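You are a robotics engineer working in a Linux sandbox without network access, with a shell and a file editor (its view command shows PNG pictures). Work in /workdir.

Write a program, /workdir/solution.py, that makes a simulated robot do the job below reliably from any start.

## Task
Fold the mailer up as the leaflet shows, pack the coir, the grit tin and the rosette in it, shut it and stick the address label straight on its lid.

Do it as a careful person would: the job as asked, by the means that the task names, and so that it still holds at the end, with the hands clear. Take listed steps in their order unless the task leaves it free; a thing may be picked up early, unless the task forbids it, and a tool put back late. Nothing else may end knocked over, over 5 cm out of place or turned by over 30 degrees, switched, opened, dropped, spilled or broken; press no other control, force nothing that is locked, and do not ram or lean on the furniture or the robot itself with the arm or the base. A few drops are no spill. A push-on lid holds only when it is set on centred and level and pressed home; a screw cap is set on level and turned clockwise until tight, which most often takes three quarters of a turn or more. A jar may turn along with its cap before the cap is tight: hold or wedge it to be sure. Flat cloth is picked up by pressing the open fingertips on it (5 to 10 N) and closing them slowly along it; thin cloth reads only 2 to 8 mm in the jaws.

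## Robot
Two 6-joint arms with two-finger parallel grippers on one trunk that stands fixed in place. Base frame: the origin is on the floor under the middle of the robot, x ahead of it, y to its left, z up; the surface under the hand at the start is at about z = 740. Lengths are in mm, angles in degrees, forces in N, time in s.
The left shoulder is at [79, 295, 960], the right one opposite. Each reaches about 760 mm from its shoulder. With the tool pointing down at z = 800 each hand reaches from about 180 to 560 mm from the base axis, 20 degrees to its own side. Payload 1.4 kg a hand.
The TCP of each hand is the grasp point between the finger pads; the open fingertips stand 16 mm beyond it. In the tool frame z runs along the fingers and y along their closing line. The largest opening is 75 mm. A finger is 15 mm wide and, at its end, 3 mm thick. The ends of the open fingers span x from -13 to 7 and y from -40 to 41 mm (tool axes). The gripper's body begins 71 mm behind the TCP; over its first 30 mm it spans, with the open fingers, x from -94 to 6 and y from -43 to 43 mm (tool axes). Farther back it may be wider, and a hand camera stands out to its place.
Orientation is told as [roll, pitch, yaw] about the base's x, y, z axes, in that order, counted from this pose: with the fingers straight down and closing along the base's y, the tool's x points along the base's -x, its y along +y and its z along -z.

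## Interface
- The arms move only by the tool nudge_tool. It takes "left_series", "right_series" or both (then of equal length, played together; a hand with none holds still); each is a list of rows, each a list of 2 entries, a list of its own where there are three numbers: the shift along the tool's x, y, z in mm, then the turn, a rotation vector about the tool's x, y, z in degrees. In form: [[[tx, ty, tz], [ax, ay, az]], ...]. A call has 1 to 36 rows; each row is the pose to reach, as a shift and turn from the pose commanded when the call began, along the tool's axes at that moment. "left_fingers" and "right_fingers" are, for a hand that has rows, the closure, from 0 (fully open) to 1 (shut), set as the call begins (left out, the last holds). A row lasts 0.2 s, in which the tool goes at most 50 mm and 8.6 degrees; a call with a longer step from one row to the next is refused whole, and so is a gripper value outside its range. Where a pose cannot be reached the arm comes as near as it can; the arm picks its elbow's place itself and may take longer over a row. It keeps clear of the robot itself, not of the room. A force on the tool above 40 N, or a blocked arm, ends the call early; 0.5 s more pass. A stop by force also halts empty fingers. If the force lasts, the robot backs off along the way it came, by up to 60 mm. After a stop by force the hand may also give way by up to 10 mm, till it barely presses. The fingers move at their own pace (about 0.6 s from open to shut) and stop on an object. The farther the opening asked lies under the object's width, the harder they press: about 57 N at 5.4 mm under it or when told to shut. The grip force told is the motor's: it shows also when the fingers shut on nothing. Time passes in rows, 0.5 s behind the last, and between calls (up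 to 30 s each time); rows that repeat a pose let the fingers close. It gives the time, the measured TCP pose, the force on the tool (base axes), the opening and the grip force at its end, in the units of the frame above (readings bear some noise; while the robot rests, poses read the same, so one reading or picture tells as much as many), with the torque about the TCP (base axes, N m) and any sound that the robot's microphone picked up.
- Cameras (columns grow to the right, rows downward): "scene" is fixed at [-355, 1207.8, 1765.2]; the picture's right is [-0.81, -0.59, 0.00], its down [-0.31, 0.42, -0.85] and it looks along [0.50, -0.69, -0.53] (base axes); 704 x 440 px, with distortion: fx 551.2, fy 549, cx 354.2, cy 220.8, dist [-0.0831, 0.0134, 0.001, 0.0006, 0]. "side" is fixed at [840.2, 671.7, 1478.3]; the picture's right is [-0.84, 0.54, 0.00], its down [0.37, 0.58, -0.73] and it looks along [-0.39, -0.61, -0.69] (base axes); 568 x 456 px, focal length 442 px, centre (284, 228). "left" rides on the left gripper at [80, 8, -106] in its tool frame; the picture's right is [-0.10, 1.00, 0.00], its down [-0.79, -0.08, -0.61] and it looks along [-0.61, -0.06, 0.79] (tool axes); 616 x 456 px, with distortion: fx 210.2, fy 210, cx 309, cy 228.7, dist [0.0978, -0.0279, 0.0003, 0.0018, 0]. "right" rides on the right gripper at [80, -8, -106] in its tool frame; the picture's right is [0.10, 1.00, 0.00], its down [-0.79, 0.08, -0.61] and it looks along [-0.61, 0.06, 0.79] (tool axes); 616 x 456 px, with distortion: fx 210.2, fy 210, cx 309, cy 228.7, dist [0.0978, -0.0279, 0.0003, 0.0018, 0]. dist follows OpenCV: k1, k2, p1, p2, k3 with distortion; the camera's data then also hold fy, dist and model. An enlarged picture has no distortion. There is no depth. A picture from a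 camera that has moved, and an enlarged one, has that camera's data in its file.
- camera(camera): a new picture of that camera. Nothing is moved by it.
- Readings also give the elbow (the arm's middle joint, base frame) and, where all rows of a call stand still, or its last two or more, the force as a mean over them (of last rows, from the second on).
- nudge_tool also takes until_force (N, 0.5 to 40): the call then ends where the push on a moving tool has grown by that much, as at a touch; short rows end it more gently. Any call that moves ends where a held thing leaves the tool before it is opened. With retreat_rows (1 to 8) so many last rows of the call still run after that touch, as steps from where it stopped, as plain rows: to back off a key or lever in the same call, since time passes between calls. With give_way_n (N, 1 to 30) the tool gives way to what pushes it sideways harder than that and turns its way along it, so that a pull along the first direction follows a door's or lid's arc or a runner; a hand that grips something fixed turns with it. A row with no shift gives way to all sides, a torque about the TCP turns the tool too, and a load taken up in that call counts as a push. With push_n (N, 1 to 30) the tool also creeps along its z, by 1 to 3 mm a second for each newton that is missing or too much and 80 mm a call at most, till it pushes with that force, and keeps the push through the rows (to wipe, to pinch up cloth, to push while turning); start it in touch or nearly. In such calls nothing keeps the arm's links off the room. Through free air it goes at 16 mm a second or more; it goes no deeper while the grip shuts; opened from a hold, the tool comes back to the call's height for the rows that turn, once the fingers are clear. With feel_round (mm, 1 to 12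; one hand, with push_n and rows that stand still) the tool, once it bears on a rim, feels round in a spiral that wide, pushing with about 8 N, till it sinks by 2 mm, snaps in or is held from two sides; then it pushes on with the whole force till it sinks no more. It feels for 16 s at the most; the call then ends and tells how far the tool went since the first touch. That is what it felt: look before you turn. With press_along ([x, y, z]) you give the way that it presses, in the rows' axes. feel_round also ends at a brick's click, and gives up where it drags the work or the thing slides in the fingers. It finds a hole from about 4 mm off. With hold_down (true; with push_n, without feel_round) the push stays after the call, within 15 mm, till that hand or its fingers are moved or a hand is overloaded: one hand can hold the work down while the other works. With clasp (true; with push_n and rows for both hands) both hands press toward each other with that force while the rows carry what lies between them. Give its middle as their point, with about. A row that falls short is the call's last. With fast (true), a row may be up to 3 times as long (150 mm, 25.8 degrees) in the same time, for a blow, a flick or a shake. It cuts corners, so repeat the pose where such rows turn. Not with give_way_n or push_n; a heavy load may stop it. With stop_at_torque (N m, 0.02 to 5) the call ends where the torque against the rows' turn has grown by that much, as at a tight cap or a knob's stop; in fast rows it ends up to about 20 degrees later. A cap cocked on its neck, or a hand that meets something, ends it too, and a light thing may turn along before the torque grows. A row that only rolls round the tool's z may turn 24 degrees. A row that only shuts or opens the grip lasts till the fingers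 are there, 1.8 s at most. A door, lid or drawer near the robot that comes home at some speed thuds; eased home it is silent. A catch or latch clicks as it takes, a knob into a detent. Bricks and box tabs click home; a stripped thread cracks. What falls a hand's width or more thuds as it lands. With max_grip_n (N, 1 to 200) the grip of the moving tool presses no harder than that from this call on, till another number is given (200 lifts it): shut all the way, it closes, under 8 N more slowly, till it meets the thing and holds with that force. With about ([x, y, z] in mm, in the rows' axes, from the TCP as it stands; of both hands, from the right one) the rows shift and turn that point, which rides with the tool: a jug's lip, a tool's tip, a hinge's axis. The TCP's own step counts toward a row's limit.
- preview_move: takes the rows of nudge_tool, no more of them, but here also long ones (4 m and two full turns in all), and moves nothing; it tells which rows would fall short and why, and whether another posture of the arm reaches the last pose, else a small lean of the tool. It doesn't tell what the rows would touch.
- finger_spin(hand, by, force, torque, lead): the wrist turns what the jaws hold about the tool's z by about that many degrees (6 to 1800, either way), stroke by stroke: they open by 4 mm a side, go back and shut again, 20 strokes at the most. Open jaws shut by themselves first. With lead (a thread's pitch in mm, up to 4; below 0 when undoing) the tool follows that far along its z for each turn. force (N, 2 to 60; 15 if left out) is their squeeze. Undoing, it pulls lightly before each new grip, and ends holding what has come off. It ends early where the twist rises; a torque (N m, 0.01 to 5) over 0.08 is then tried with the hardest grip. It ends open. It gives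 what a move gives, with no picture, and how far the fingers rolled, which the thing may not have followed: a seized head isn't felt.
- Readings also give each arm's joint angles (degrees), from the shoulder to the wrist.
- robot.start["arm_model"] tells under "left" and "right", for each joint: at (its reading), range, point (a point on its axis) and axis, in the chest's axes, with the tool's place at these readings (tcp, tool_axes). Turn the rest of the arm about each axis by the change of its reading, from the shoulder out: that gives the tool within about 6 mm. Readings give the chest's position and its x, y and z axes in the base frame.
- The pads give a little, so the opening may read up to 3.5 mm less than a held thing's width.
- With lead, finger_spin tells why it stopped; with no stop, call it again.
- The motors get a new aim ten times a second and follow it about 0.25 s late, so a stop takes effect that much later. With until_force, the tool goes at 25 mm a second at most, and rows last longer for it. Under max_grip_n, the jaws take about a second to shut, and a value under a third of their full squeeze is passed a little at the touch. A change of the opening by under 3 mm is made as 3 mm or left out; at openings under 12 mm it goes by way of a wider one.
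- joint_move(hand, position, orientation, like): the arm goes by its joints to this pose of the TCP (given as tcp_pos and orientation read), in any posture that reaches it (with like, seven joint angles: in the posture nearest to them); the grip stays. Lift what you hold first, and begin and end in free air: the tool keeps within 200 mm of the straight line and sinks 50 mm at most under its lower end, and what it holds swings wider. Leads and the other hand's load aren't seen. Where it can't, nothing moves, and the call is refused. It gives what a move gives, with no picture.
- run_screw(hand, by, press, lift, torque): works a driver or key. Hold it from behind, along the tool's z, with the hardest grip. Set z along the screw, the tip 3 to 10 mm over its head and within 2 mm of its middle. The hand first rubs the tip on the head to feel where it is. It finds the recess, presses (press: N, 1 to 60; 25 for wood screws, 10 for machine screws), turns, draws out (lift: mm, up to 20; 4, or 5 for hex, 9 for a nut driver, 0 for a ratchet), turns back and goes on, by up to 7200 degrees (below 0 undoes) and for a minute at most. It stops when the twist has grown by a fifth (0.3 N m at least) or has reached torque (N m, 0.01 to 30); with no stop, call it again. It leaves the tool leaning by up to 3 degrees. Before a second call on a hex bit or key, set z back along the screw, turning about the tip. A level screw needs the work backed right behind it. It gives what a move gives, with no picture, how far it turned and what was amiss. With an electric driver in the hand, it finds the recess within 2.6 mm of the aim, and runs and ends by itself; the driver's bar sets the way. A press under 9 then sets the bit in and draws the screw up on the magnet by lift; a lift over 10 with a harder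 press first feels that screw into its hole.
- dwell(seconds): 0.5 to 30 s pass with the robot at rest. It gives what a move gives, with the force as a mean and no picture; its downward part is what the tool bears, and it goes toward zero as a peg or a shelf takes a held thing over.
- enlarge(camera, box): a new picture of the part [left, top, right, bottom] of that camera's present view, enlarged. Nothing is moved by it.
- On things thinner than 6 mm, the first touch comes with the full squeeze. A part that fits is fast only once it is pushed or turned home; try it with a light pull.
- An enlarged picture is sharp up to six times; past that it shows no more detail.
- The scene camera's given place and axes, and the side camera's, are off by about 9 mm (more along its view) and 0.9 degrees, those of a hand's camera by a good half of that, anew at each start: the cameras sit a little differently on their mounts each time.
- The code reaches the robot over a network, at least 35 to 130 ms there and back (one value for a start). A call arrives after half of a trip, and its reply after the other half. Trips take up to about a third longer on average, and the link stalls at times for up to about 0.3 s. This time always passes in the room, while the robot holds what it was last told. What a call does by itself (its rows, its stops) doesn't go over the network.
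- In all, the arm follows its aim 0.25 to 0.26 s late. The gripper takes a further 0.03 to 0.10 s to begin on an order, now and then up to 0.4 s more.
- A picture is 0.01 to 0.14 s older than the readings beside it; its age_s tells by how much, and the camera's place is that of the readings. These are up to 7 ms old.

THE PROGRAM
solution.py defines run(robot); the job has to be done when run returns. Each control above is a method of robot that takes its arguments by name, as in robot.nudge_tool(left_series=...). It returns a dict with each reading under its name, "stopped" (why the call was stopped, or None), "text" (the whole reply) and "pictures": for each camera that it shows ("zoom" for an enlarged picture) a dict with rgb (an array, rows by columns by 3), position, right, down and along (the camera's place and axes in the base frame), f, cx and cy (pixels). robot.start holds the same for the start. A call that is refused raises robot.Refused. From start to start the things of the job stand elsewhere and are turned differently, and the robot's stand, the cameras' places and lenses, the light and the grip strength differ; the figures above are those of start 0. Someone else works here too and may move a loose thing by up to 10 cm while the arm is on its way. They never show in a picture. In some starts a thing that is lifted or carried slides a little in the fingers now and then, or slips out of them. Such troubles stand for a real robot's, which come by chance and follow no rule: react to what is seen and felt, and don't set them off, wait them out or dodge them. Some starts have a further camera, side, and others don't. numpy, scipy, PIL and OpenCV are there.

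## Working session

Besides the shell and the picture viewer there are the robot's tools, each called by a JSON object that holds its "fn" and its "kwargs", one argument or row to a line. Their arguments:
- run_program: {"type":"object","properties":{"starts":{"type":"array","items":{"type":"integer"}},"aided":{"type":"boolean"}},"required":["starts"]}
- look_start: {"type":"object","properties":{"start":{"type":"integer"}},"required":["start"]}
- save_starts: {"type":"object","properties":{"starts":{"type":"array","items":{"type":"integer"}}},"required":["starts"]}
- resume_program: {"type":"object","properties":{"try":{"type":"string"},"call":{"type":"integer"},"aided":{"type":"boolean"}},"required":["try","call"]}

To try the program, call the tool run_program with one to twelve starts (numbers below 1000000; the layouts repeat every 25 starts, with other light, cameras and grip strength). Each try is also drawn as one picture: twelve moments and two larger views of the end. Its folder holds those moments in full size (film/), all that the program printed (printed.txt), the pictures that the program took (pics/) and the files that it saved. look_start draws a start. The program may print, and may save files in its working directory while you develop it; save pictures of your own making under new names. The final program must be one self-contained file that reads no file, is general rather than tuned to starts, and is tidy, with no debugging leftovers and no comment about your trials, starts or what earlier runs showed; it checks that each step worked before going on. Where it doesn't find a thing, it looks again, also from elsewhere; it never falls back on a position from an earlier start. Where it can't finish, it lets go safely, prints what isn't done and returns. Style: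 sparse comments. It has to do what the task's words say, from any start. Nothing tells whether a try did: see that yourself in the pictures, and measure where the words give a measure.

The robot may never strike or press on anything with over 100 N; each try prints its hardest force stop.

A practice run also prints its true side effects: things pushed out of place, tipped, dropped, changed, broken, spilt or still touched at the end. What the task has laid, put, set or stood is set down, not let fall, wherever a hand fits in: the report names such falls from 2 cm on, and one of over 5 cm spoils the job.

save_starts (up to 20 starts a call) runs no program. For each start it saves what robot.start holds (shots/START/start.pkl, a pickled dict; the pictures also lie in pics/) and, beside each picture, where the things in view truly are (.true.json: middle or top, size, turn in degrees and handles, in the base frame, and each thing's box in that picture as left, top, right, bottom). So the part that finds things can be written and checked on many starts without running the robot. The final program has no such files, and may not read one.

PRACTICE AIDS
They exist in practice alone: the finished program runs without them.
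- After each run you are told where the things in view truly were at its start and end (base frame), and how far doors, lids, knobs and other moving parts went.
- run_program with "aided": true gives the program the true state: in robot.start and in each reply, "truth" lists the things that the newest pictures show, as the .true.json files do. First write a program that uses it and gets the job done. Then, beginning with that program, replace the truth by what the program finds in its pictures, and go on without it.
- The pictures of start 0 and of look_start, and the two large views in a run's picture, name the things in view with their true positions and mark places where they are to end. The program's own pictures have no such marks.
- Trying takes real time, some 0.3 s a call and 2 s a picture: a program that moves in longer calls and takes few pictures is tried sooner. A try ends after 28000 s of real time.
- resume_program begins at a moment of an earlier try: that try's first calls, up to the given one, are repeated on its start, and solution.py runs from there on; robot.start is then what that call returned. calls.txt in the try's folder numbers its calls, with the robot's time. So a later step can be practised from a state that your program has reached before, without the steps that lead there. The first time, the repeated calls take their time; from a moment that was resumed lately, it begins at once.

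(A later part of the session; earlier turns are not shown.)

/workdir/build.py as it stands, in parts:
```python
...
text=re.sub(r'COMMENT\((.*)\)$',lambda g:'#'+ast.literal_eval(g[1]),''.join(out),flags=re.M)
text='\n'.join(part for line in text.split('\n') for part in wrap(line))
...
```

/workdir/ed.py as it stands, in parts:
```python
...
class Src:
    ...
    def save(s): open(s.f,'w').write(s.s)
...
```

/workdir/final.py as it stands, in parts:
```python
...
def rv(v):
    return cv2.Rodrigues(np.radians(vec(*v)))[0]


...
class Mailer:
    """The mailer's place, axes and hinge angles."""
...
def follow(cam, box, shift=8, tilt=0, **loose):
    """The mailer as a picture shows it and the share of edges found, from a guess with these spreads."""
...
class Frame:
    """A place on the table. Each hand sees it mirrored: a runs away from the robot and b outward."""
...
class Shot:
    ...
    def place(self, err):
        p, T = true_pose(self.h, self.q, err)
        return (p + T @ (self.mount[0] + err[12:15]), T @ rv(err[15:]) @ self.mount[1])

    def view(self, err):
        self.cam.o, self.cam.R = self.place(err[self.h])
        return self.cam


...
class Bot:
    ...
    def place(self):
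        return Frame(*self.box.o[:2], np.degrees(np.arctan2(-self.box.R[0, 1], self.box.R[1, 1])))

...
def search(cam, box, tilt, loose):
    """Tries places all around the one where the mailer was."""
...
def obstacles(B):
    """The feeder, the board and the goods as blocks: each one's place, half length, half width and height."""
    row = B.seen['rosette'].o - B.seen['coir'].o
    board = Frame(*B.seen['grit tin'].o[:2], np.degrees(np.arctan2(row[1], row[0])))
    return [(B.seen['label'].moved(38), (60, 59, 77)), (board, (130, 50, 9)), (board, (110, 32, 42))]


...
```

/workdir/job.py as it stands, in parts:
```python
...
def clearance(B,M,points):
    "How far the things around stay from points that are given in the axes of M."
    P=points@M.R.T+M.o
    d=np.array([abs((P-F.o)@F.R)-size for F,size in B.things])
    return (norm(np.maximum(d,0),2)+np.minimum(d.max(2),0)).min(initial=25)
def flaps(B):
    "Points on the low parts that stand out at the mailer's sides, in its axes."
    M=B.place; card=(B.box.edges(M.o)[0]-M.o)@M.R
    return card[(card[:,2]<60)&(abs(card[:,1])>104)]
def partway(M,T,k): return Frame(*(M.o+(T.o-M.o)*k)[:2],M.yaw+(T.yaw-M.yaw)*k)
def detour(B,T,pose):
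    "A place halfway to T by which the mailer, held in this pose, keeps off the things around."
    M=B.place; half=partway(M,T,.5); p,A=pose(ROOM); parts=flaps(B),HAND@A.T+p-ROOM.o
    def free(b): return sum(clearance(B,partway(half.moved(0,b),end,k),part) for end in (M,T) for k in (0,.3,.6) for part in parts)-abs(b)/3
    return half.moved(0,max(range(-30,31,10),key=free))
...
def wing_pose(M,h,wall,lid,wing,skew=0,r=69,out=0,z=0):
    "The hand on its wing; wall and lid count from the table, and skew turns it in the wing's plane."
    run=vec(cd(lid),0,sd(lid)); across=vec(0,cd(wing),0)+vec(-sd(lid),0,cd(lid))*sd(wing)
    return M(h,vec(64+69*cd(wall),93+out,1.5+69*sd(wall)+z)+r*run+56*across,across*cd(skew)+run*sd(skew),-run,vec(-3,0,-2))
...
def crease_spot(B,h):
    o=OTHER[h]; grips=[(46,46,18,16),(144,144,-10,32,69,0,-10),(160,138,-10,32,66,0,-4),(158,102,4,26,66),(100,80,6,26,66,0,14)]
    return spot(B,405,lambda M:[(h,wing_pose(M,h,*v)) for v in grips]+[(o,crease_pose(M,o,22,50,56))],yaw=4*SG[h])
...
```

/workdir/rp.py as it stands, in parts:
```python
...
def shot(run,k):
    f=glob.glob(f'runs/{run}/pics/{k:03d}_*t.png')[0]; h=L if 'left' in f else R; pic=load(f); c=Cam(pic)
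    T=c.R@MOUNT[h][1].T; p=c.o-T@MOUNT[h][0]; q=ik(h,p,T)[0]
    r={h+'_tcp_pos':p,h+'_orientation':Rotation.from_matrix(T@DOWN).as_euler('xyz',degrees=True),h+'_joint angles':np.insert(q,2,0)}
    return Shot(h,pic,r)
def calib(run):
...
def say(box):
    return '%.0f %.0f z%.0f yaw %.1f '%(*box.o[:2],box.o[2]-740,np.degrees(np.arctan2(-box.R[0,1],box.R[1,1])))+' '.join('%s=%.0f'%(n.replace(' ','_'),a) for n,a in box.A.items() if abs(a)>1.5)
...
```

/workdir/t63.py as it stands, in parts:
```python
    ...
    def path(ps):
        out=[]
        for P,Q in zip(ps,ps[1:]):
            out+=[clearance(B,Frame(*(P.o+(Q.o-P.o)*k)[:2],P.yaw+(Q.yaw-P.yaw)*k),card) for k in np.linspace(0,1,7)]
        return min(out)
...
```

View /workdir/v/end0.png

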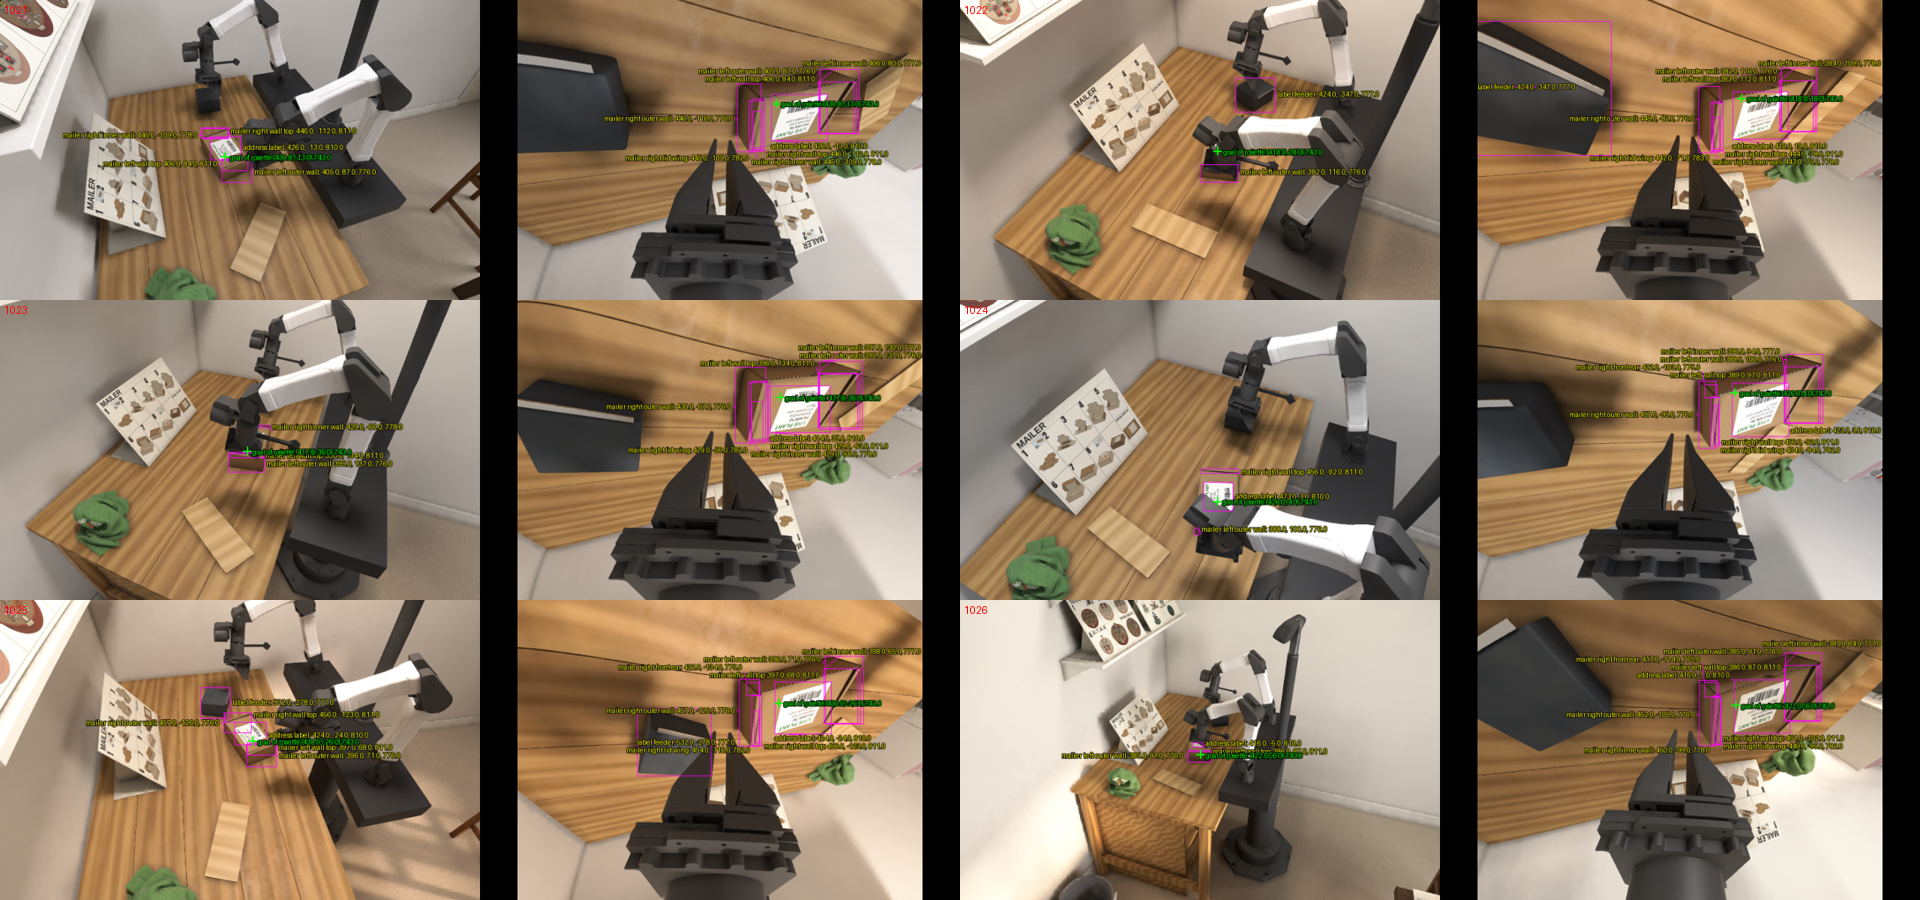

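View /workdir/v/end1.png

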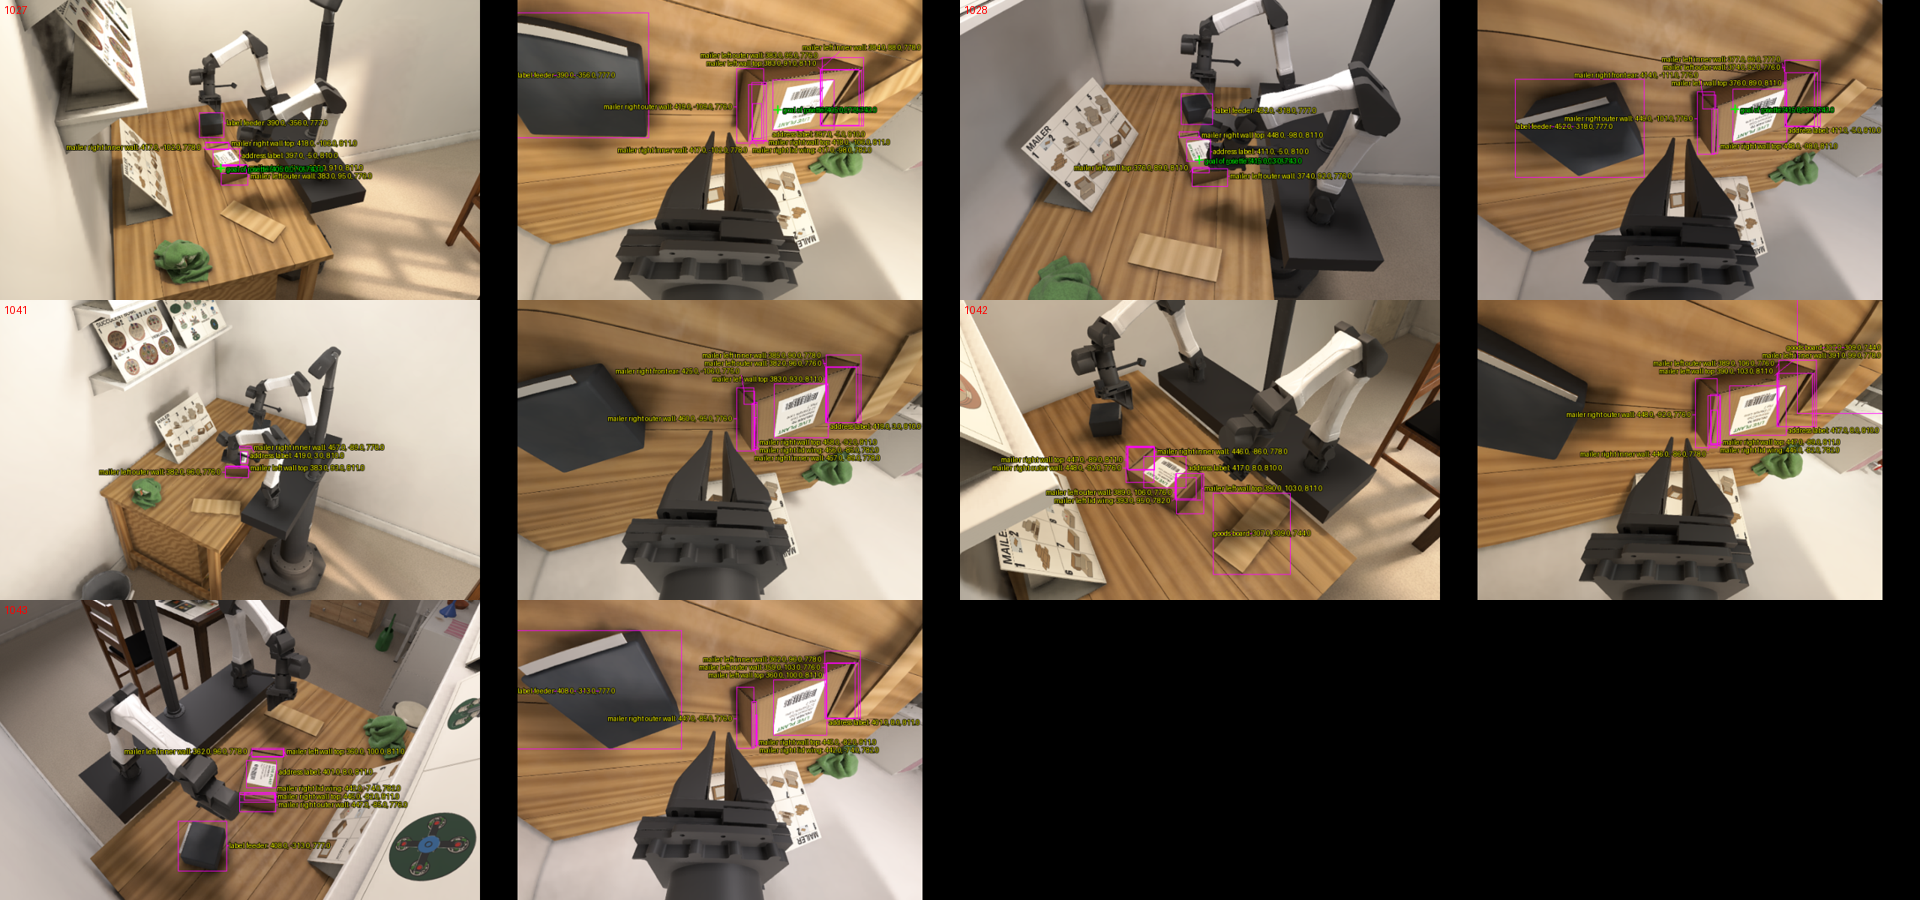

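```bash
cd /workdir && python3 - <<'E'
from PIL import Image, ImageDraw
import glob,os
S=[1021,1022,1023,1024,1025,1026,1027,1028,1030,1041,1042,1043]
im=Image.new('RGB',(1920,1080))
for i,s in enumerate(S):
    f=sorted(glob.glob(f'runs/185_start{s}/pics/*_right.png'))[-1]
    a=Image.open(f).convert('RGB').crop((280,60,600,300)).resize((480,360),Image.LANCZOS)
    im.paste(a,((i%4)*480,(i//4)*360)); ImageDraw.Draw(im).text(((i%4)*480+4,(i//4)*360+4),str(s)+' '+os.path.basename(f),fill='red')
im.save('v/end2.png')
im=Image.new('RGB',(1920,1320))
fs=['film/03_112s.png','film/04_165s.png']+[f'pics/{n}.png' for n in ('057_right','079_right','112_left','128_left','131_left')]
for i,f in enumerate(fs):
    a=Image.open('runs/185_start1030/'+f).convert('RGB').resize((640,440))
    im.paste(a,((i%3)*640,(i//3)*440)); ImageDraw.Draw(im).text(((i%3)*640+4,(i//3)*440+14),f,fill='red')
im.save('v/b.png')
E
sed -n '/^def obstacles/,/^GOODS/p' job.py | cut -c1-260 | head -5; grep -n "def obstacles" *.py | head
```

```text
eye.py:114:def obstacles(B):
final.py:1153:def obstacles(B):
solution.py:1153:def obstacles(B):
```

View /workdir/v/end2.png

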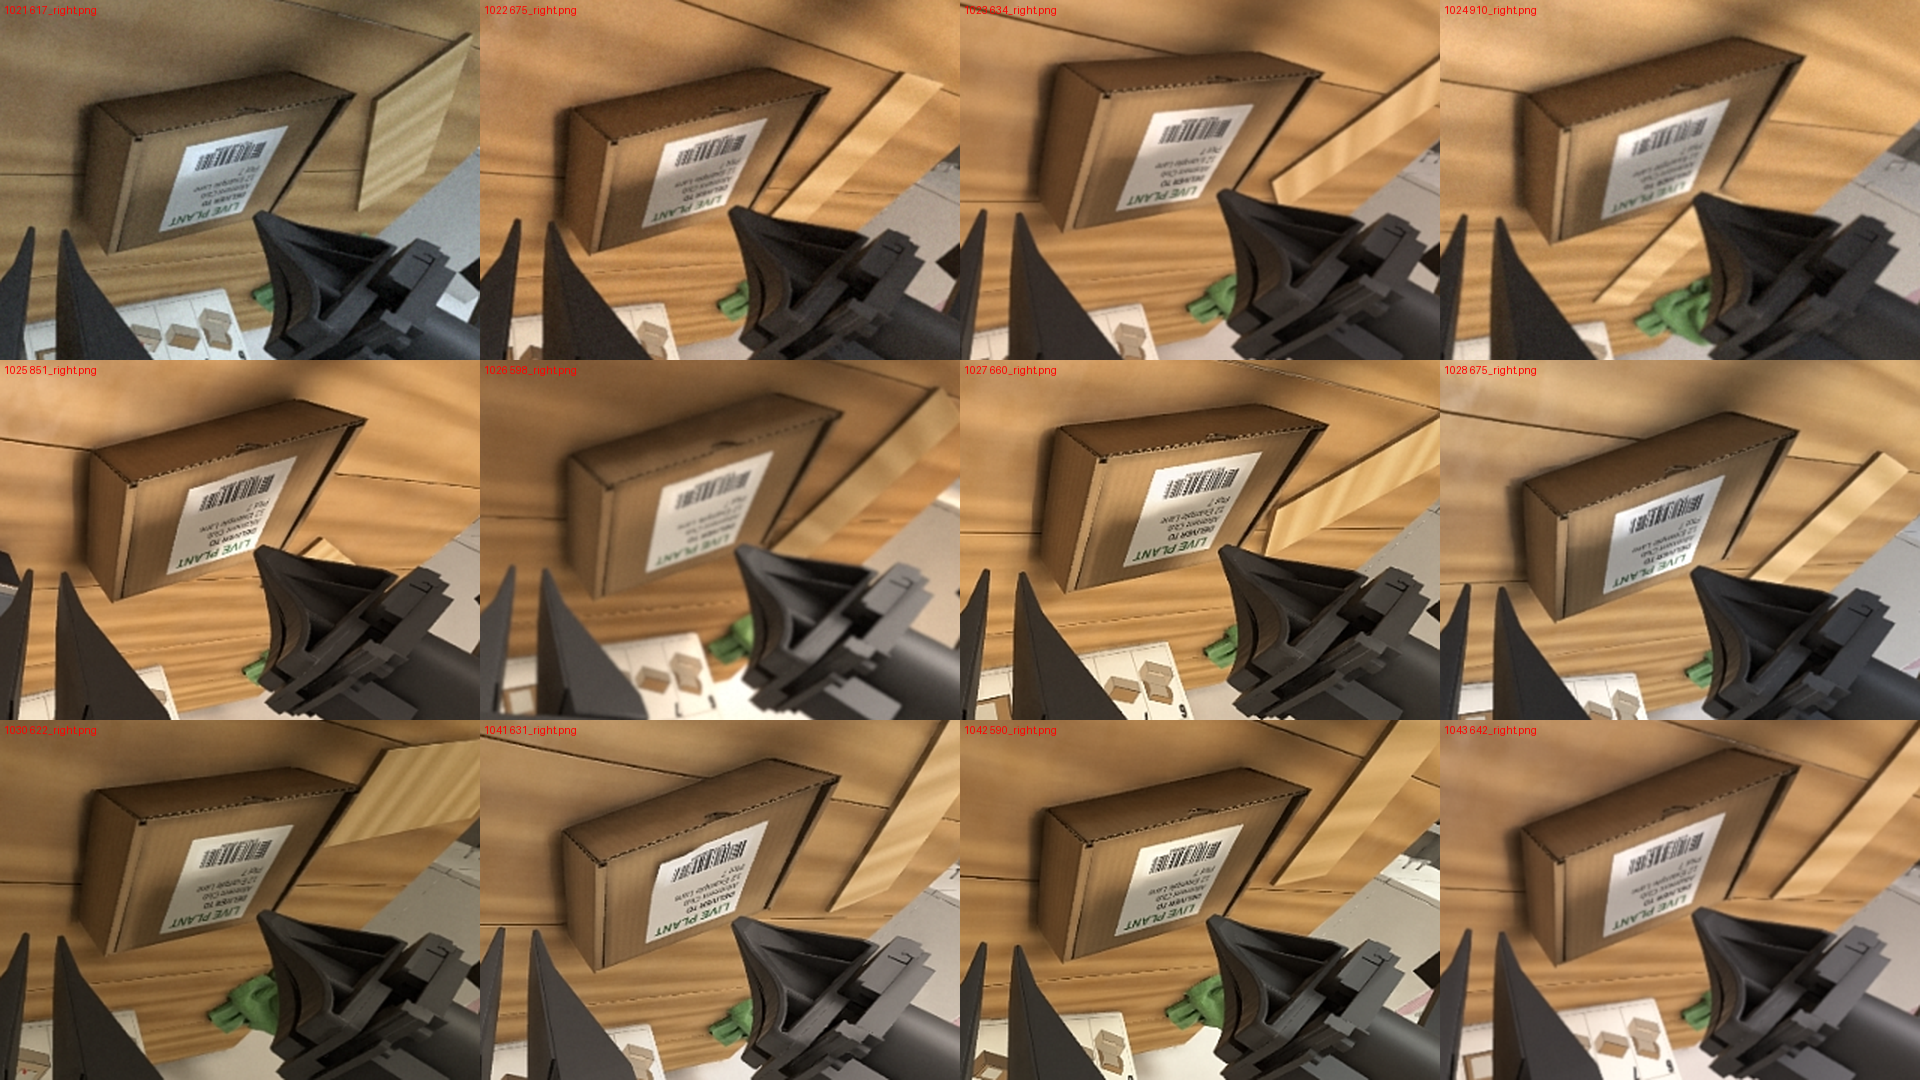

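View /workdir/v/b.png

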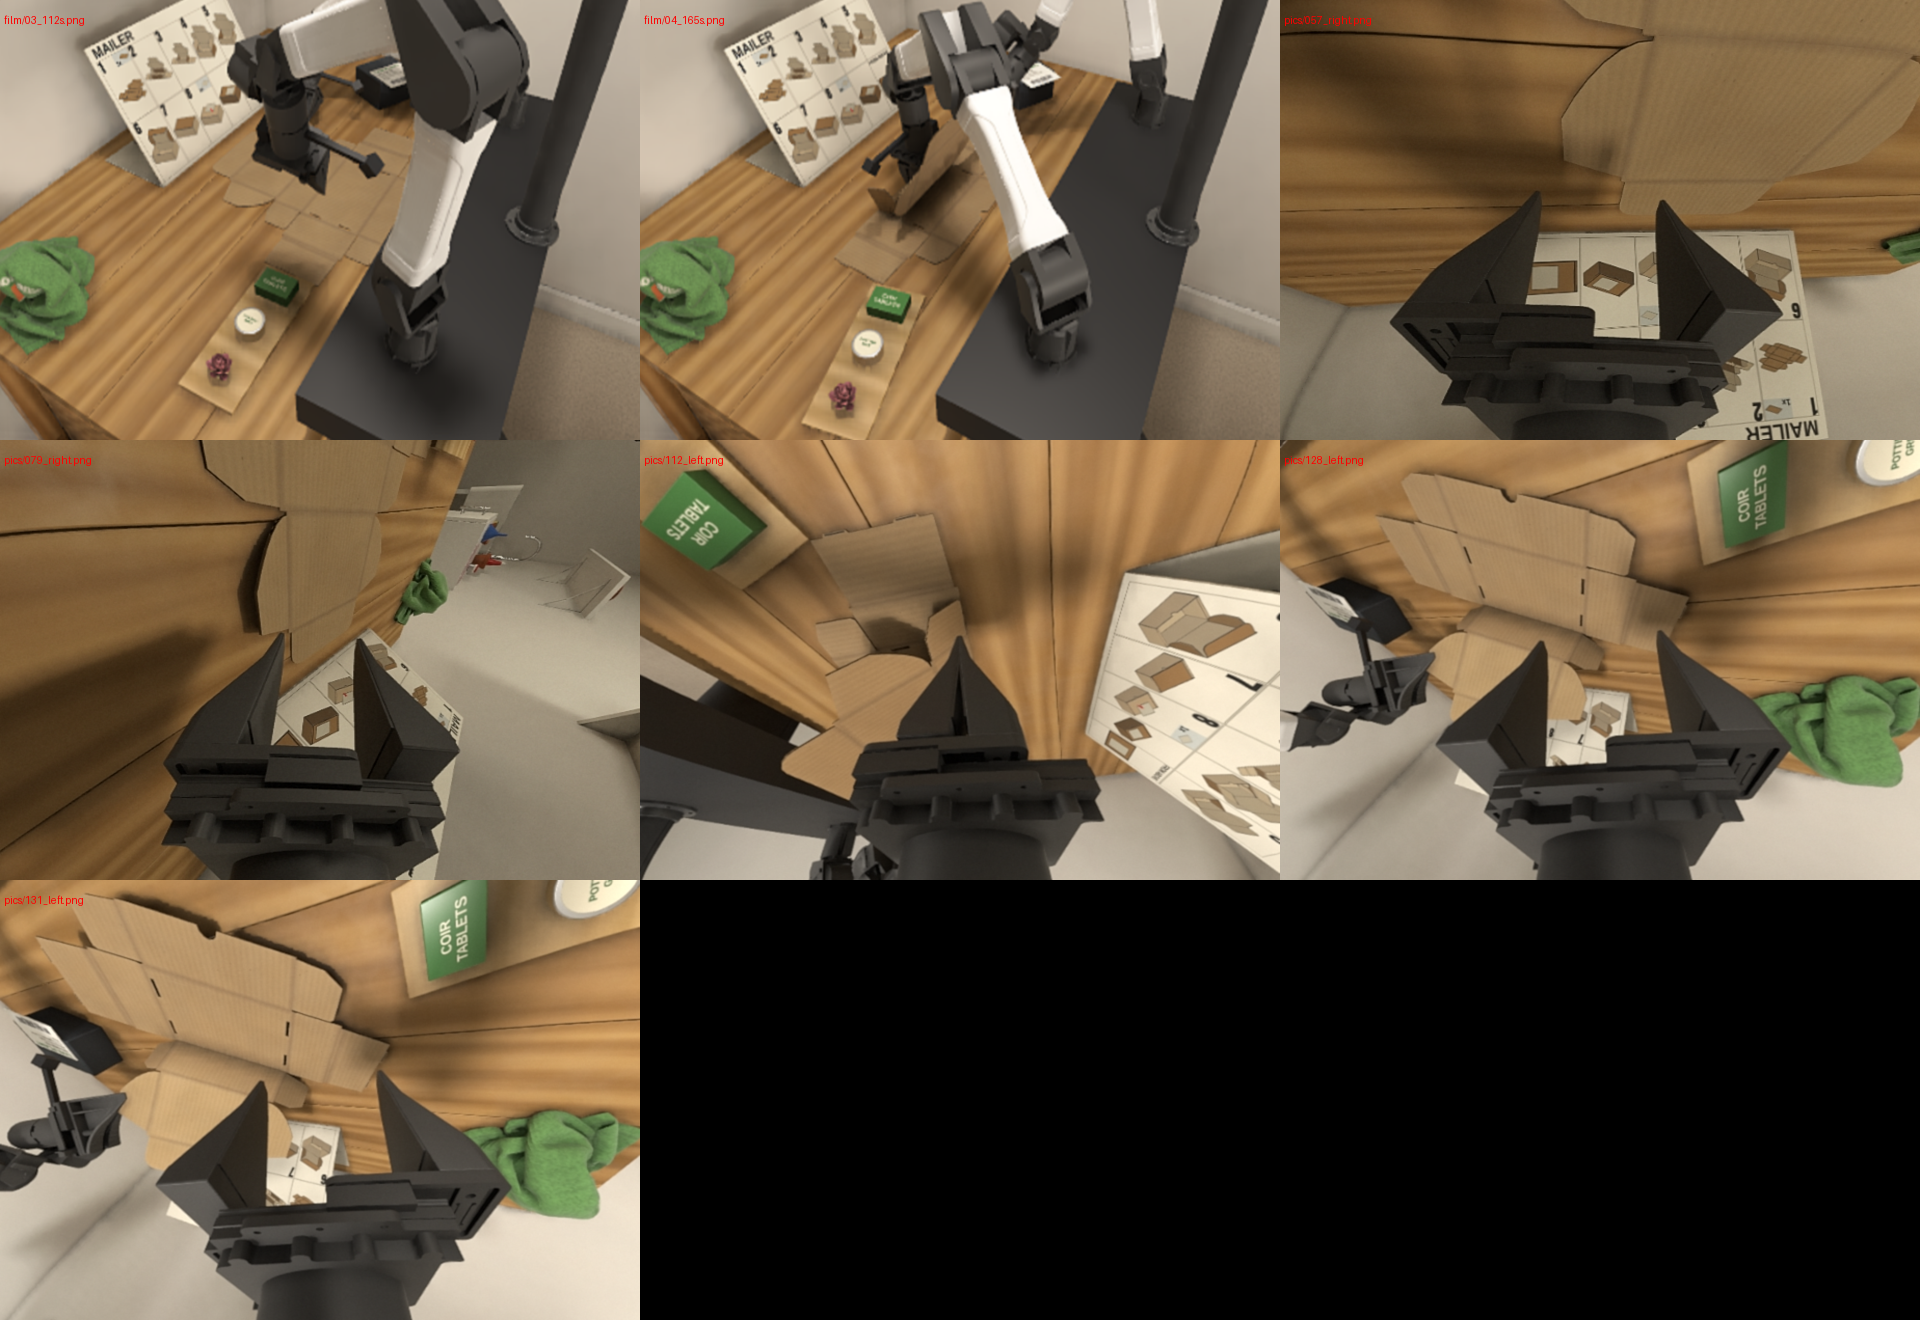

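```bash
cd /workdir && sed -n '/^def obstacles/,/^def /p' eye.py | cut -c1-300; grep -n "things" job.py eye.py bot.py | cut -c1-260; sed -n '/^def raise_back/,/^def crease_back/p' job.py | cut -c1-300; tail -22 runs/185_start1041/calls.txt | tr '\n' ';'; python3 - <<'E'
from PIL import Image
a=Image.open('runs/185_start1041/film.png').convert('RGB').crop((960,650,1200,830)).resize((960,720),Image.LANCZOS)
b=Image.open('runs/185_start1041/pics/631_right.png').convert('RGB').crop((340,80,560,245)).resize((960,720),Image.LANCZOS)
im=Image.new('RGB',(1920,720)); im.paste(b,(0,0)); im.paste(a,(960,0)); im.save('v/c.png')
E
ls runs/185_start1041/pics | tail -8
```

```text
def obstacles(B):
    "The feeder, the board and the goods as blocks: each one's place, half length, half width and height."
    row=B.seen['rosette'].o-B.seen['coir'].o; board=Frame(*B.seen['grit tin'].o[:2],np.degrees(np.arctan2(row[1],row[0])))
    return [(B.seen['label'].moved(38),(60,59,77)),(board,(130,50,9)),(board,(110,32,42))]
job.py:3:    "How far the things around stay from points that are given in the axes of M."
job.py:5:    d=np.array([abs((P-F.o)@F.R)-size for F,size in B.things])
job.py:13:    "A place halfway to T by which the mailer, held in this pose, keeps off the things around."
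job.py:18:    """The place near x and yaw where the mailer and the hands are clear of the things around, and the
job.py:586:    park(B,L,R); F=close_in(B,R,'label',feeder_view,0); ranked=slews(B,F); B.things[0]=obstacles(B)[0]
job.py:644:    scout(B,L,*GOODS); scout(B,R,'label'); B.things=obstacles(B)
job.py:659:STEPS={'finding the things':[prepare],
eye.py:91:    "Looks over a hand's side of the table, from one place after another, till the things are found."
bot.py:87:        s.box=None; s.seen={}; s.things=[]; s.wall=-900; s.first=None; s.packed=set(); s.slew=0
def raise_back(B):
    "Swings the back wall up by the wing while the other hand pins the base."
    h=B.first; o=OTHER[h]; M=B.place; wall=B.box.A['back']
    G=lambda angle,wing,skew=0,**k: wing_pose(M,h,angle,angle,wing,skew,**k)
    H=lambda z: pin_pose(M,o,z)
    B.travel({o:H(70)},{o:0})
    if wall<35:
        B.go({o:H(14)},rest=1); B.hold(o,22)
        B.go({h:[G(*v) for v in [(12,33),(25,30),(45,26,3),(70,20,10),(90,15,22),(70,16,20),(46,18,16)] if v[0]>wall]},step=12,rest=1); B.unhold(o,30*UP)
    wall=np.clip(wall,46,70); B.expect(back=wall-8); need(holding(B,h),'the wing slipped out')
    M=crease_spot(B,h); held=lambda F: wing_pose(F,h,wall,wall,18,16); via=detour(B,M,held)
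    B.go({h:[held(via),held(M)],o:[pin_pose(via,o,40),H(40)]},step=15,rest=1)
    lag=(held(M)[0]-B.pose(h)[0])@M.R[:,0]; M=M.moved(-np.clip(lag-4,0,20)); B.go({o:H(14)},rest=1); B.hold(o,22)
    print('lag',lag,M.o,M.yaw,via.o)  #D
    B.go({h:[G(70,16,22),G(90,10,30),G(104,0,32),wing_pose(M,h,117,104,0,32,z=-6)]},step=12,rest=1); B.unhold(o,M.axes(o)@(-12,10,25))
    B.go({o:[M(o,(-55,120,60),lean(-20,10),0),M(o,(-45,210,130),lean(-14,8),0)]})
    B.go({h:[G(125,-5,32,z=-10),B.eased(h,G(144,-10,32,z=-10),2)],o:crease_view(M,o)},step=16,rest=1)
    B.expect(M,back=60,lid=0,**{h+'_wing':0}); need(holding(B,h),'the wing slipped out')
def swung_over(B,h):
    "Looks how far the back wall has swung over; the lid may have bent in its stead."
    guesses=[{'back':wall,'lid':lid,h+' wing':-5} for wall,lid in ((137,8),(98,57))]
    box,share=weigh(B,OTHER[h],guesses,12,back=10,lid=12,**{h+'_wing':8}); B.expect(back=60,lid=0)
    need(share>.17,'the mailer is not to be seen as it should be'); B.expect(Frame(*box.o[:2],logR(box.R)[2]))
    return box.A['back']>97
def crease_back(B):
584 973.1 s nudge_tool;585 974.5 s nudge_tool;586 976.1 s nudge_tool;587 977.2 s nudge_tool;588 979.0 s nudge_tool;589 980.4 s nudge_tool;590 982.0 s nudge_tool;591 983.1 s nudge_tool;592 984.9 s nudge_tool;593 986.5 s nudge_tool;594 988.0 s nudge_tool;595 989.2 s nudge_tool;596 991.0 s nudge_tool;597 992.3 s nudge_tool;598 993.9 s nudge_tool;599 995.1 s nudge_tool;600 996.9 s nudge_tool;601 997.9 s nudge_tool;602 1001.0 s nudge_tool;603 1001.1 s camera;604 1002.2 s camera;605 1003.2 s camera;631_right.json
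631_right.png
659_left.json
659_left.png
660_left.json
660_left.png
661_left.json
661_left.png
```

View /workdir/v/c.png

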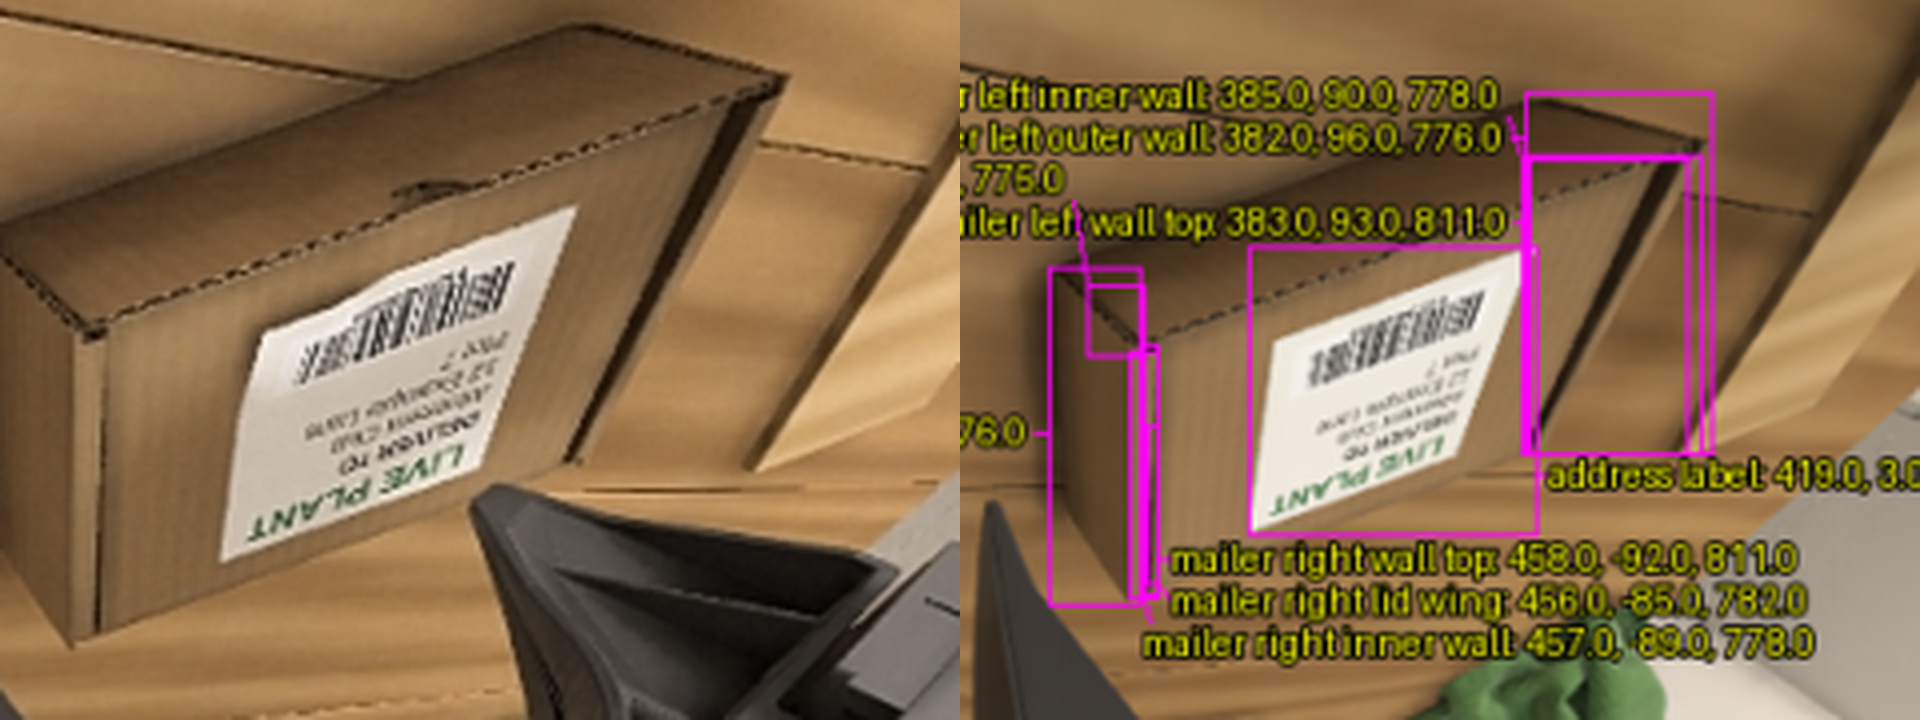

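```bash
cd /workdir && sed -n 1,45p job.py | cut -c1-330; sed -n '/^def crease_spot/,/^def /p' job.py | cut -c1-300; cat t72.py; sed -n 1,60p rp.py | cut -c1-220; grep -h "^lag" runs/1[678]*_start{5,30,55,80,105}/printed.txt 2>/dev/null | head -20; ls -d runs/*_start{5,30,55,80,1005} 2>/dev/null
```

```text
from eye import *
def clearance(B,M,points):
    "How far the things around stay from points that are given in the axes of M."
    P=points@M.R.T+M.o
    d=np.array([abs((P-F.o)@F.R)-size for F,size in B.things])
    return (norm(np.maximum(d,0),2)+np.minimum(d.max(2),0)).min(initial=25)
def flaps(B):
    "Points on the low parts that stand out at the mailer's sides, in its axes."
    M=B.place; card=(B.box.edges(M.o)[0]-M.o)@M.R
    return card[(card[:,2]<60)&(abs(card[:,1])>104)]
def partway(M,T,k): return Frame(*(M.o+(T.o-M.o)*k)[:2],M.yaw+(T.yaw-M.yaw)*k)
def detour(B,T,pose):
    "A place halfway to T by which the mailer, held in this pose, keeps off the things around."
    M=B.place; half=partway(M,T,.5); p,A=pose(ROOM); parts=flaps(B),HAND@A.T+p-ROOM.o
    def free(b): return sum(clearance(B,partway(half.moved(0,b),end,k),part) for end in (M,T) for k in (0,.3,.6) for part in parts)-abs(b)/3
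    return half.moved(0,max(range(-30,31,10),key=free))
def spot(B,x,poses,turn=20,yaw=0,spare=5,slack=0):
    """The place near x and yaw where the mailer and the hands are clear of the things around, and the
    poses are within reach. The present place will do if it is worse by no more than slack."""
    now=B.place; card=flaps(B)
    hands=np.concatenate([HAND@T.T+p-ROOM.o for _,(p,T) in poses(ROOM)]); hands=hands[(hands[:,2]<88)&(abs(hands[:,1])>120)]
    def crowding(M):
        free=clearance(B,M,card)
        return -free+3*max(8-free,0)+.1*abs(M.o[1])+.7*abs(M.yaw-yaw)+.4*abs(M.o[0]-x)-slack*(M is now)
    places=[now]+[Frame(x+dx,y,a) for dx in (-45,-30,-15,0,15) if x+dx>=280 for y in range(-130,141,10) for a in range(-turn,turn+1,4)]; best=np.inf,None
    for cost,M in sorted(zip(map(crowding,places),places),key=lambda c:c[0]):
        if cost>=best[0]: break
        cost+=2.5*max(0,12-clearance(B,M,hands))
        if cost>=best[0]: continue
        cost+=3*max(0,3-min(clearance(B,partway(now,M,k),card) for k in (.3,.65)))
        cost+=4*max(0,spare-min(B.margin(h,pose) for h,pose in poses(M)))
        if cost<best[0]: best=cost,M
    best[1].cost=best[0]
    return best[1]
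def drag(B,T,a,b,z=0,out=0):
    "Two fingertips press on the card and slide it to T."
    def P(F,h,up,pitch=None):
        A=rv((0,-(pitches[h] if pitch is None else pitch),0))@rv((-SG[h]*out,0,0))@DOWN
        return F.o+F.axes(h)@(a,b,z+up)-A@TIP,A
    pitches={h:max((0,10,20,30),key=lambda v:min(8,B.margin(h,P(B.place,h,90,v),P(T,h,70,v)))) for h in SG}
    for _ in range(3):
        B.travel({h:P(B.place,h,90) for h in SG},{L:0,R:0}); M=look(B,L)
        if norm(P(M,L,90)[0]-B.cmd[L][0])<25: break
    B.go({h:P(M,h,14) for h in SG},rest=1)
    for h in SG: B.feel(h)
def crease_spot(B,h):
    o=OTHER[h]; grips=[(46,46,18,16),(144,144,-10,32,69,0,-10),(160,138,-10,32,66,0,-4),(158,102,4,26,66),(100,80,6,26,66,0,14)]
    return spot(B,405,lambda M:[(h,wing_pose(M,h,*v)) for v in grips]+[(o,crease_pose(M,o,22,50,56))],yaw=4*SG[h])
def crease_pose(M,h,a,b,z,ahead=7): return M(h,(a,b,z),lean(ahead,5),0)
from rp import *
import job
run='184_start1018'; err,blank=calib(run)
A={'front':88,'back':88,'lid':-20,'left front ear':90,'left back ear':90,'right front ear':85,'right back ear':85}
c=shot(run,240); print('tcp',true_pose(R,c.q,err[R])[0])
box=Mailer((385,50,740),np.eye(3),A)
class Q(Bot):
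    def __init__(s): s.err=err; s.wall=-900
B=Q()
for k,loose in ((240,{}),(268,dict(right_outer=15,right_top=20,right_inner=20)),(273,dict(right_outer=8,right_top=15,right_inner=15))):
    cam=shot(run,k).view(err)
    if k==268: box.A.update({'right top':30,'right inner':30})
    b,sh=follow(cam,box,15,2,front=5,back=5,lid=8,**loose)
    if sh<.3: b,sh=search(cam,box,0,dict(lid=8))
    box=b; print(k,round(sh,2),say(box)); M=Frame(*box.o[:2],logR(box.R)[2]); h=R
    S=lambda *a,**k: side_pose(M,h,*a,**k)
    def P(angle,outer,out,r=60,gap=3,force=3):
        a=angle+outer; hinge=vec(-100+203*cd(angle),203*sd(angle))
        return S(*hinge+r*vec(cd(a),sd(a))+gap*vec(sd(a),-cd(a)),out,force=force*vec(-sd(a),cd(a)))
    B.things=[(Frame(375+blank.o[0]-304,-330+blank.o[1]-53,26).moved(38),(60,59,77))]
    for pose in (S(262,180,35),S(270,135,50),S(260,82,58),P(19,0,62,60,10,0),P(19,20,56)):
        rp=read_pose(h,pose,err[h]); q,m=ik(h,*rp); print('  ',q.round(),'m%.0f trunk %.0f feeder %.0f'%(m,off_trunk(*rp),clearance(B,ROOM,HAND@pose[1].T+pose[0]-ROOM.o)))
print(LIMITS.T)
import sys,glob,json,pickle,os
from job import *
def load(f):
    p=json.load(open(f[:-4]+'.json')); p['rgb']=cv2.imread(f)[...,::-1].copy(); return p
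S0={L:((326.4,224.0,987.4),(-0.2,-0.3,-0.5)),R:((269.4,-58.0,956.1),(-0.1,-0.6,0.5))}
MOUNT={}
for h in SG:
    c=Cam(load(f'start0/pics/000_{h}.png')); T=Rotation.from_euler('xyz',S0[h][1],degrees=True).as_matrix()@DOWN
    MOUNT[h]=T.T@(c.o-vec(*S0[h][0])),T.T@c.R
def shot(run,k):
    f=glob.glob(f'runs/{run}/pics/{k:03d}_*t.png')[0]; h=L if 'left' in f else R; pic=load(f); c=Cam(pic)
    T=c.R@MOUNT[h][1].T; p=c.o-T@MOUNT[h][0]; q=ik(h,p,T)[0]
    r={h+'_tcp_pos':p,h+'_orientation':Rotation.from_matrix(T@DOWN).as_euler('xyz',degrees=True),h+'_joint angles':np.insert(q,2,0)}
    return Shot(h,pic,r)
def calib(run):
    fn=f'runs/{run}/cal.pkl'
    if os.path.exists(fn): return pickle.load(open(fn,'rb'))
    ks=sorted(int(os.path.basename(f)[:3]) for f in glob.glob(f'runs/{run}/pics/*t.png'))[2:]
    err={h:np.zeros(18) for h in SG}; tips=[t for k in ks[:2] for t in tip_sight(shot(run,k),75)]
    cams=[shot(run,k).view(err) for k in ks[2:4]]
    found=[(fit(cam,guess,about(guess,cam.o,8,2)),guess) for cam in cams for guess in blank_guesses(cam)]
    blank=max(found,key=lambda f:f[0][1])[1]; sights=[]
    for i in range(6):
        for k in ks[4+2*i:6+2*i]:
            s=shot(run,k); tips+=tip_sight(s,0); f=fit_blank(s.view(err),blank)
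            if seen(f): sights.append(sight(s,f[0]))
        if sights: err,blank,mis=calibrate(sights,tips,blank)
    print(mis.round(1),blank.o); pickle.dump((err,blank),open(fn,'wb')); return err,blank
def say(box):
    return '%.0f %.0f z%.0f yaw %.1f '%(*box.o[:2],box.o[2]-740,np.degrees(np.arctan2(-box.R[0,1],box.R[1,1])))+' '.join('%s=%.0f'%(n.replace(' ','_'),a) for n,a in box.A.items() if abs(a)>1.5)
def draw(cam,box):
    im=cv2.resize(cam.rgb[...,::-1],None,fx=2,fy=2); X,T=box.edges(cam.o); ok=~box.hidden(cam.o,X)
    for u,v in zip(cam.px(X[ok]-T[ok]/2),cam.px(X[ok]+T[ok]/2)): cv2.line(im,tuple((u*2+.5).astype(int)),tuple((v*2+.5).astype(int)),(255,255,0),1)
    return im
if __name__=='__main__': calib(sys.argv[1])
runs/174_start5
runs/176_start30
runs/179_start55
runs/181_start80
runs/183_start1005
```

```bash
cd /workdir && grep -H "^lag" runs/{174_start5,176_start30,179_start55,181_start80}/printed.txt | cut -c1-220; sed -n '/^def prepare/,/^STEPS/p' job.py | cut -c1-300; sed -n '/^def take_wing/,/^def raise_back/p' job.py | cut -c1-300; cat > t73.py <<'E'
from rp import *
import job
run='185_start1030'; err,blank=calib(run)
print('blank',blank.o,say(blank) if hasattr(blank,'A') else '')
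box=Mailer(blank.o,blank.R,{})
for k in (42,54,57,79):
    cam=shot(run,k).view(err)
    b,sh=follow(cam,box,25,4,right_wing=10); box=b; print(k,round(sh,2),say(box), shot(run,k).h if hasattr(shot(run,k),'h') else '')
for k in (112,128,131):
    cam=shot(run,k).view(err)
    g=Mailer((405,-50,740),np.eye(3),{'back':137 if k==112 else 70,'lid':8})
    try:
        b,sh=search(cam,g,0,dict(lid=12,back=12)); print(k,round(sh,2),say(b))
    except Exception as e: print(k,e)
E
timeout 200 python3 t73.py
```

```text
def prepare(B):
    B.box=survey(B)
    B.set_gauge(B.box)  #D
    scout(B,L,*GOODS); scout(B,R,'label'); B.things=obstacles(B)
def release(B):
    "Lets go with both hands and takes them clear."
    B.pressed.clear()
    for h in SG:
        if B.width(h)>1: B.jaws(h,75 if B.tip(h)[2]>TABLE+100 else min(75,B.width(h)+28),max_grip_n=200)
        B.sync(h); back=drawn(B.cmd[h],55 if B.tip(h)[2]<900 else 10)
        B.go({h:[B.eased(h,pose) for pose in (back,lifted(back,max(15,905-back[0][2])))]},step=15); B.sync(h)
def take_stock(B):
    "Looks at a mailer that has been let go of, whose loose parts have sprung back."
    if not B.first: return
    A=B.box.A; B.expect(B.place); loose=dict(back=15,lid=12,left_wing=15,right_wing=15,tuck=12)
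    if A['front']>15 and max(A['left inner'],A['right inner'])<80: A['front']=45; loose.update(front=20,left_front_ear=15,right_front_ear=15)
    if A['tuck']>(70 if lid_angle(B)<62 else 110): A['lid']-=lid_angle(B)/2; A['tuck']*=.57; loose.update(lid=18,tuck=22)
    for h in (OTHER[B.first],B.first): review(B,h,shift=18,**loose)
STEPS={'finding the things':[prepare],
def take_wing(B):
    "Gets a wing between one hand's fingers."
    B.first=h=B.first or min(SG,key=lambda h:wing_spot(B,h).cost+crease_spot(B,h).cost)
    if B.box.A['back']>14: return grip_wing(B,h)
    for bias in (0,1.2,2.4,0,-1.2,1.2):
        for _ in range(4):
            T=wing_spot(B,h,8)
            if off(B.place,T)<10: break
            drag(B,T,10,135)
        if not pry(B,h,bias): continue
        B.expect(**{h+'_wing':12}); pinch_wing(B,h)
        if holding(B,h): return
        B.jaws(h,46); B.go({h:lifted(drawn(B.cmd[h],40),60)}); review(B,h,**{h+'_wing':8})
    raise Failed('the blank could not be lifted')
def raise_back(B):
[1.5 1.  1.2 0.6 0.7 1.2 1.  0.8 1.8 0.3 1.5 0.8] [334.51030183 -79.1530687  740.        ]
blank [334.51030183 -79.1530687  740.        ] 335 -79 z0 yaw -10.7 
42 0.45 335 -80 z1 yaw -10.6  left
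54 0.44 311 -64 z-2 yaw -2.0  left
57 0.48 311 -63 z-3 yaw -1.7  right
79 0.48 310 -66 z2 yaw -1.7 right_wing=18 right
112 0.31 418 6 z0 yaw -6.8 back=136 lid=13
128 0.44 398 -7 z0 yaw -21.4 back=71 lid=-29
131 0.19 408 -14 z0 yaw -22.8 back=55
```

```bash
cd /workdir && cat t70.py | cut -c1-240 | head -30; cat > t74.py <<'E'
from rp import *
import job
run='185_start1030'; err,blank=calib(run)
class Q(Bot):
    def __init__(s): s.err=err; s.wall=-900; s.seen={}
B=Q()
B.seen={'coir':Frame(314,237,0),'grit tin':Frame(312,322,0),'rosette':Frame(312,405,0),'label':Frame(369,-442,-29)}
B.things=obstacles(B); h=R
B.box=Mailer((310,-65,740),rv((0,0,-1.7)),{'back':38,'right wing':18})
print(B.place.o,B.place.yaw)
M=B.place; T=crease_spot(B,h); held=lambda F: wing_pose(F,h,46,46,18,16); via=detour(B,T,held)
print('T',T.o,T.yaw,T.cost,'via',via.o,via.yaw)
card=flaps(B)
print([round(clearance(B,partway(M,via,k),card)) for k in np.linspace(0,1,6)],[round(clearance(B,partway(via,T,k),card)) for k in np.linspace(0,1,6)])
E
timeout 100 python3 t74.py
```

```text
from dry import *
calls=[0]
def lid_home(B): calls[0]+=1; return calls[0]%4==0
job.lid_home=lid_home
A={'front':90,'back':90,'lid':-5,'tuck':50}
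for h in SG: A|={h+' front ear':90,h+' back ear':90,h+' outer':90,h+' top':88,h+' inner':92,h+' wing':85}
for place in ((404,14,2),(410,0,30),(410,-40,-30),(380,60,45)):
    B=Fake(Mailer((*place[:2],740),rv(UP*place[2]),A),L); B.things=[]
    if place[2]==2: shut_box(B)
    B.expect(lid=90,tuck=89); press_lid(B); print(place,worst(B,5),'|',arms(B),'|',hands(B))
[310. -65. 740.] -1.7
T [405. -60. 740.] -8 8.962377312674363 via [355.80905169 -82.42838914 740.        ] -4.85
[9, 12, 15, 19, 22, 25] [25, 20, 16, 11, 13, 18]
```

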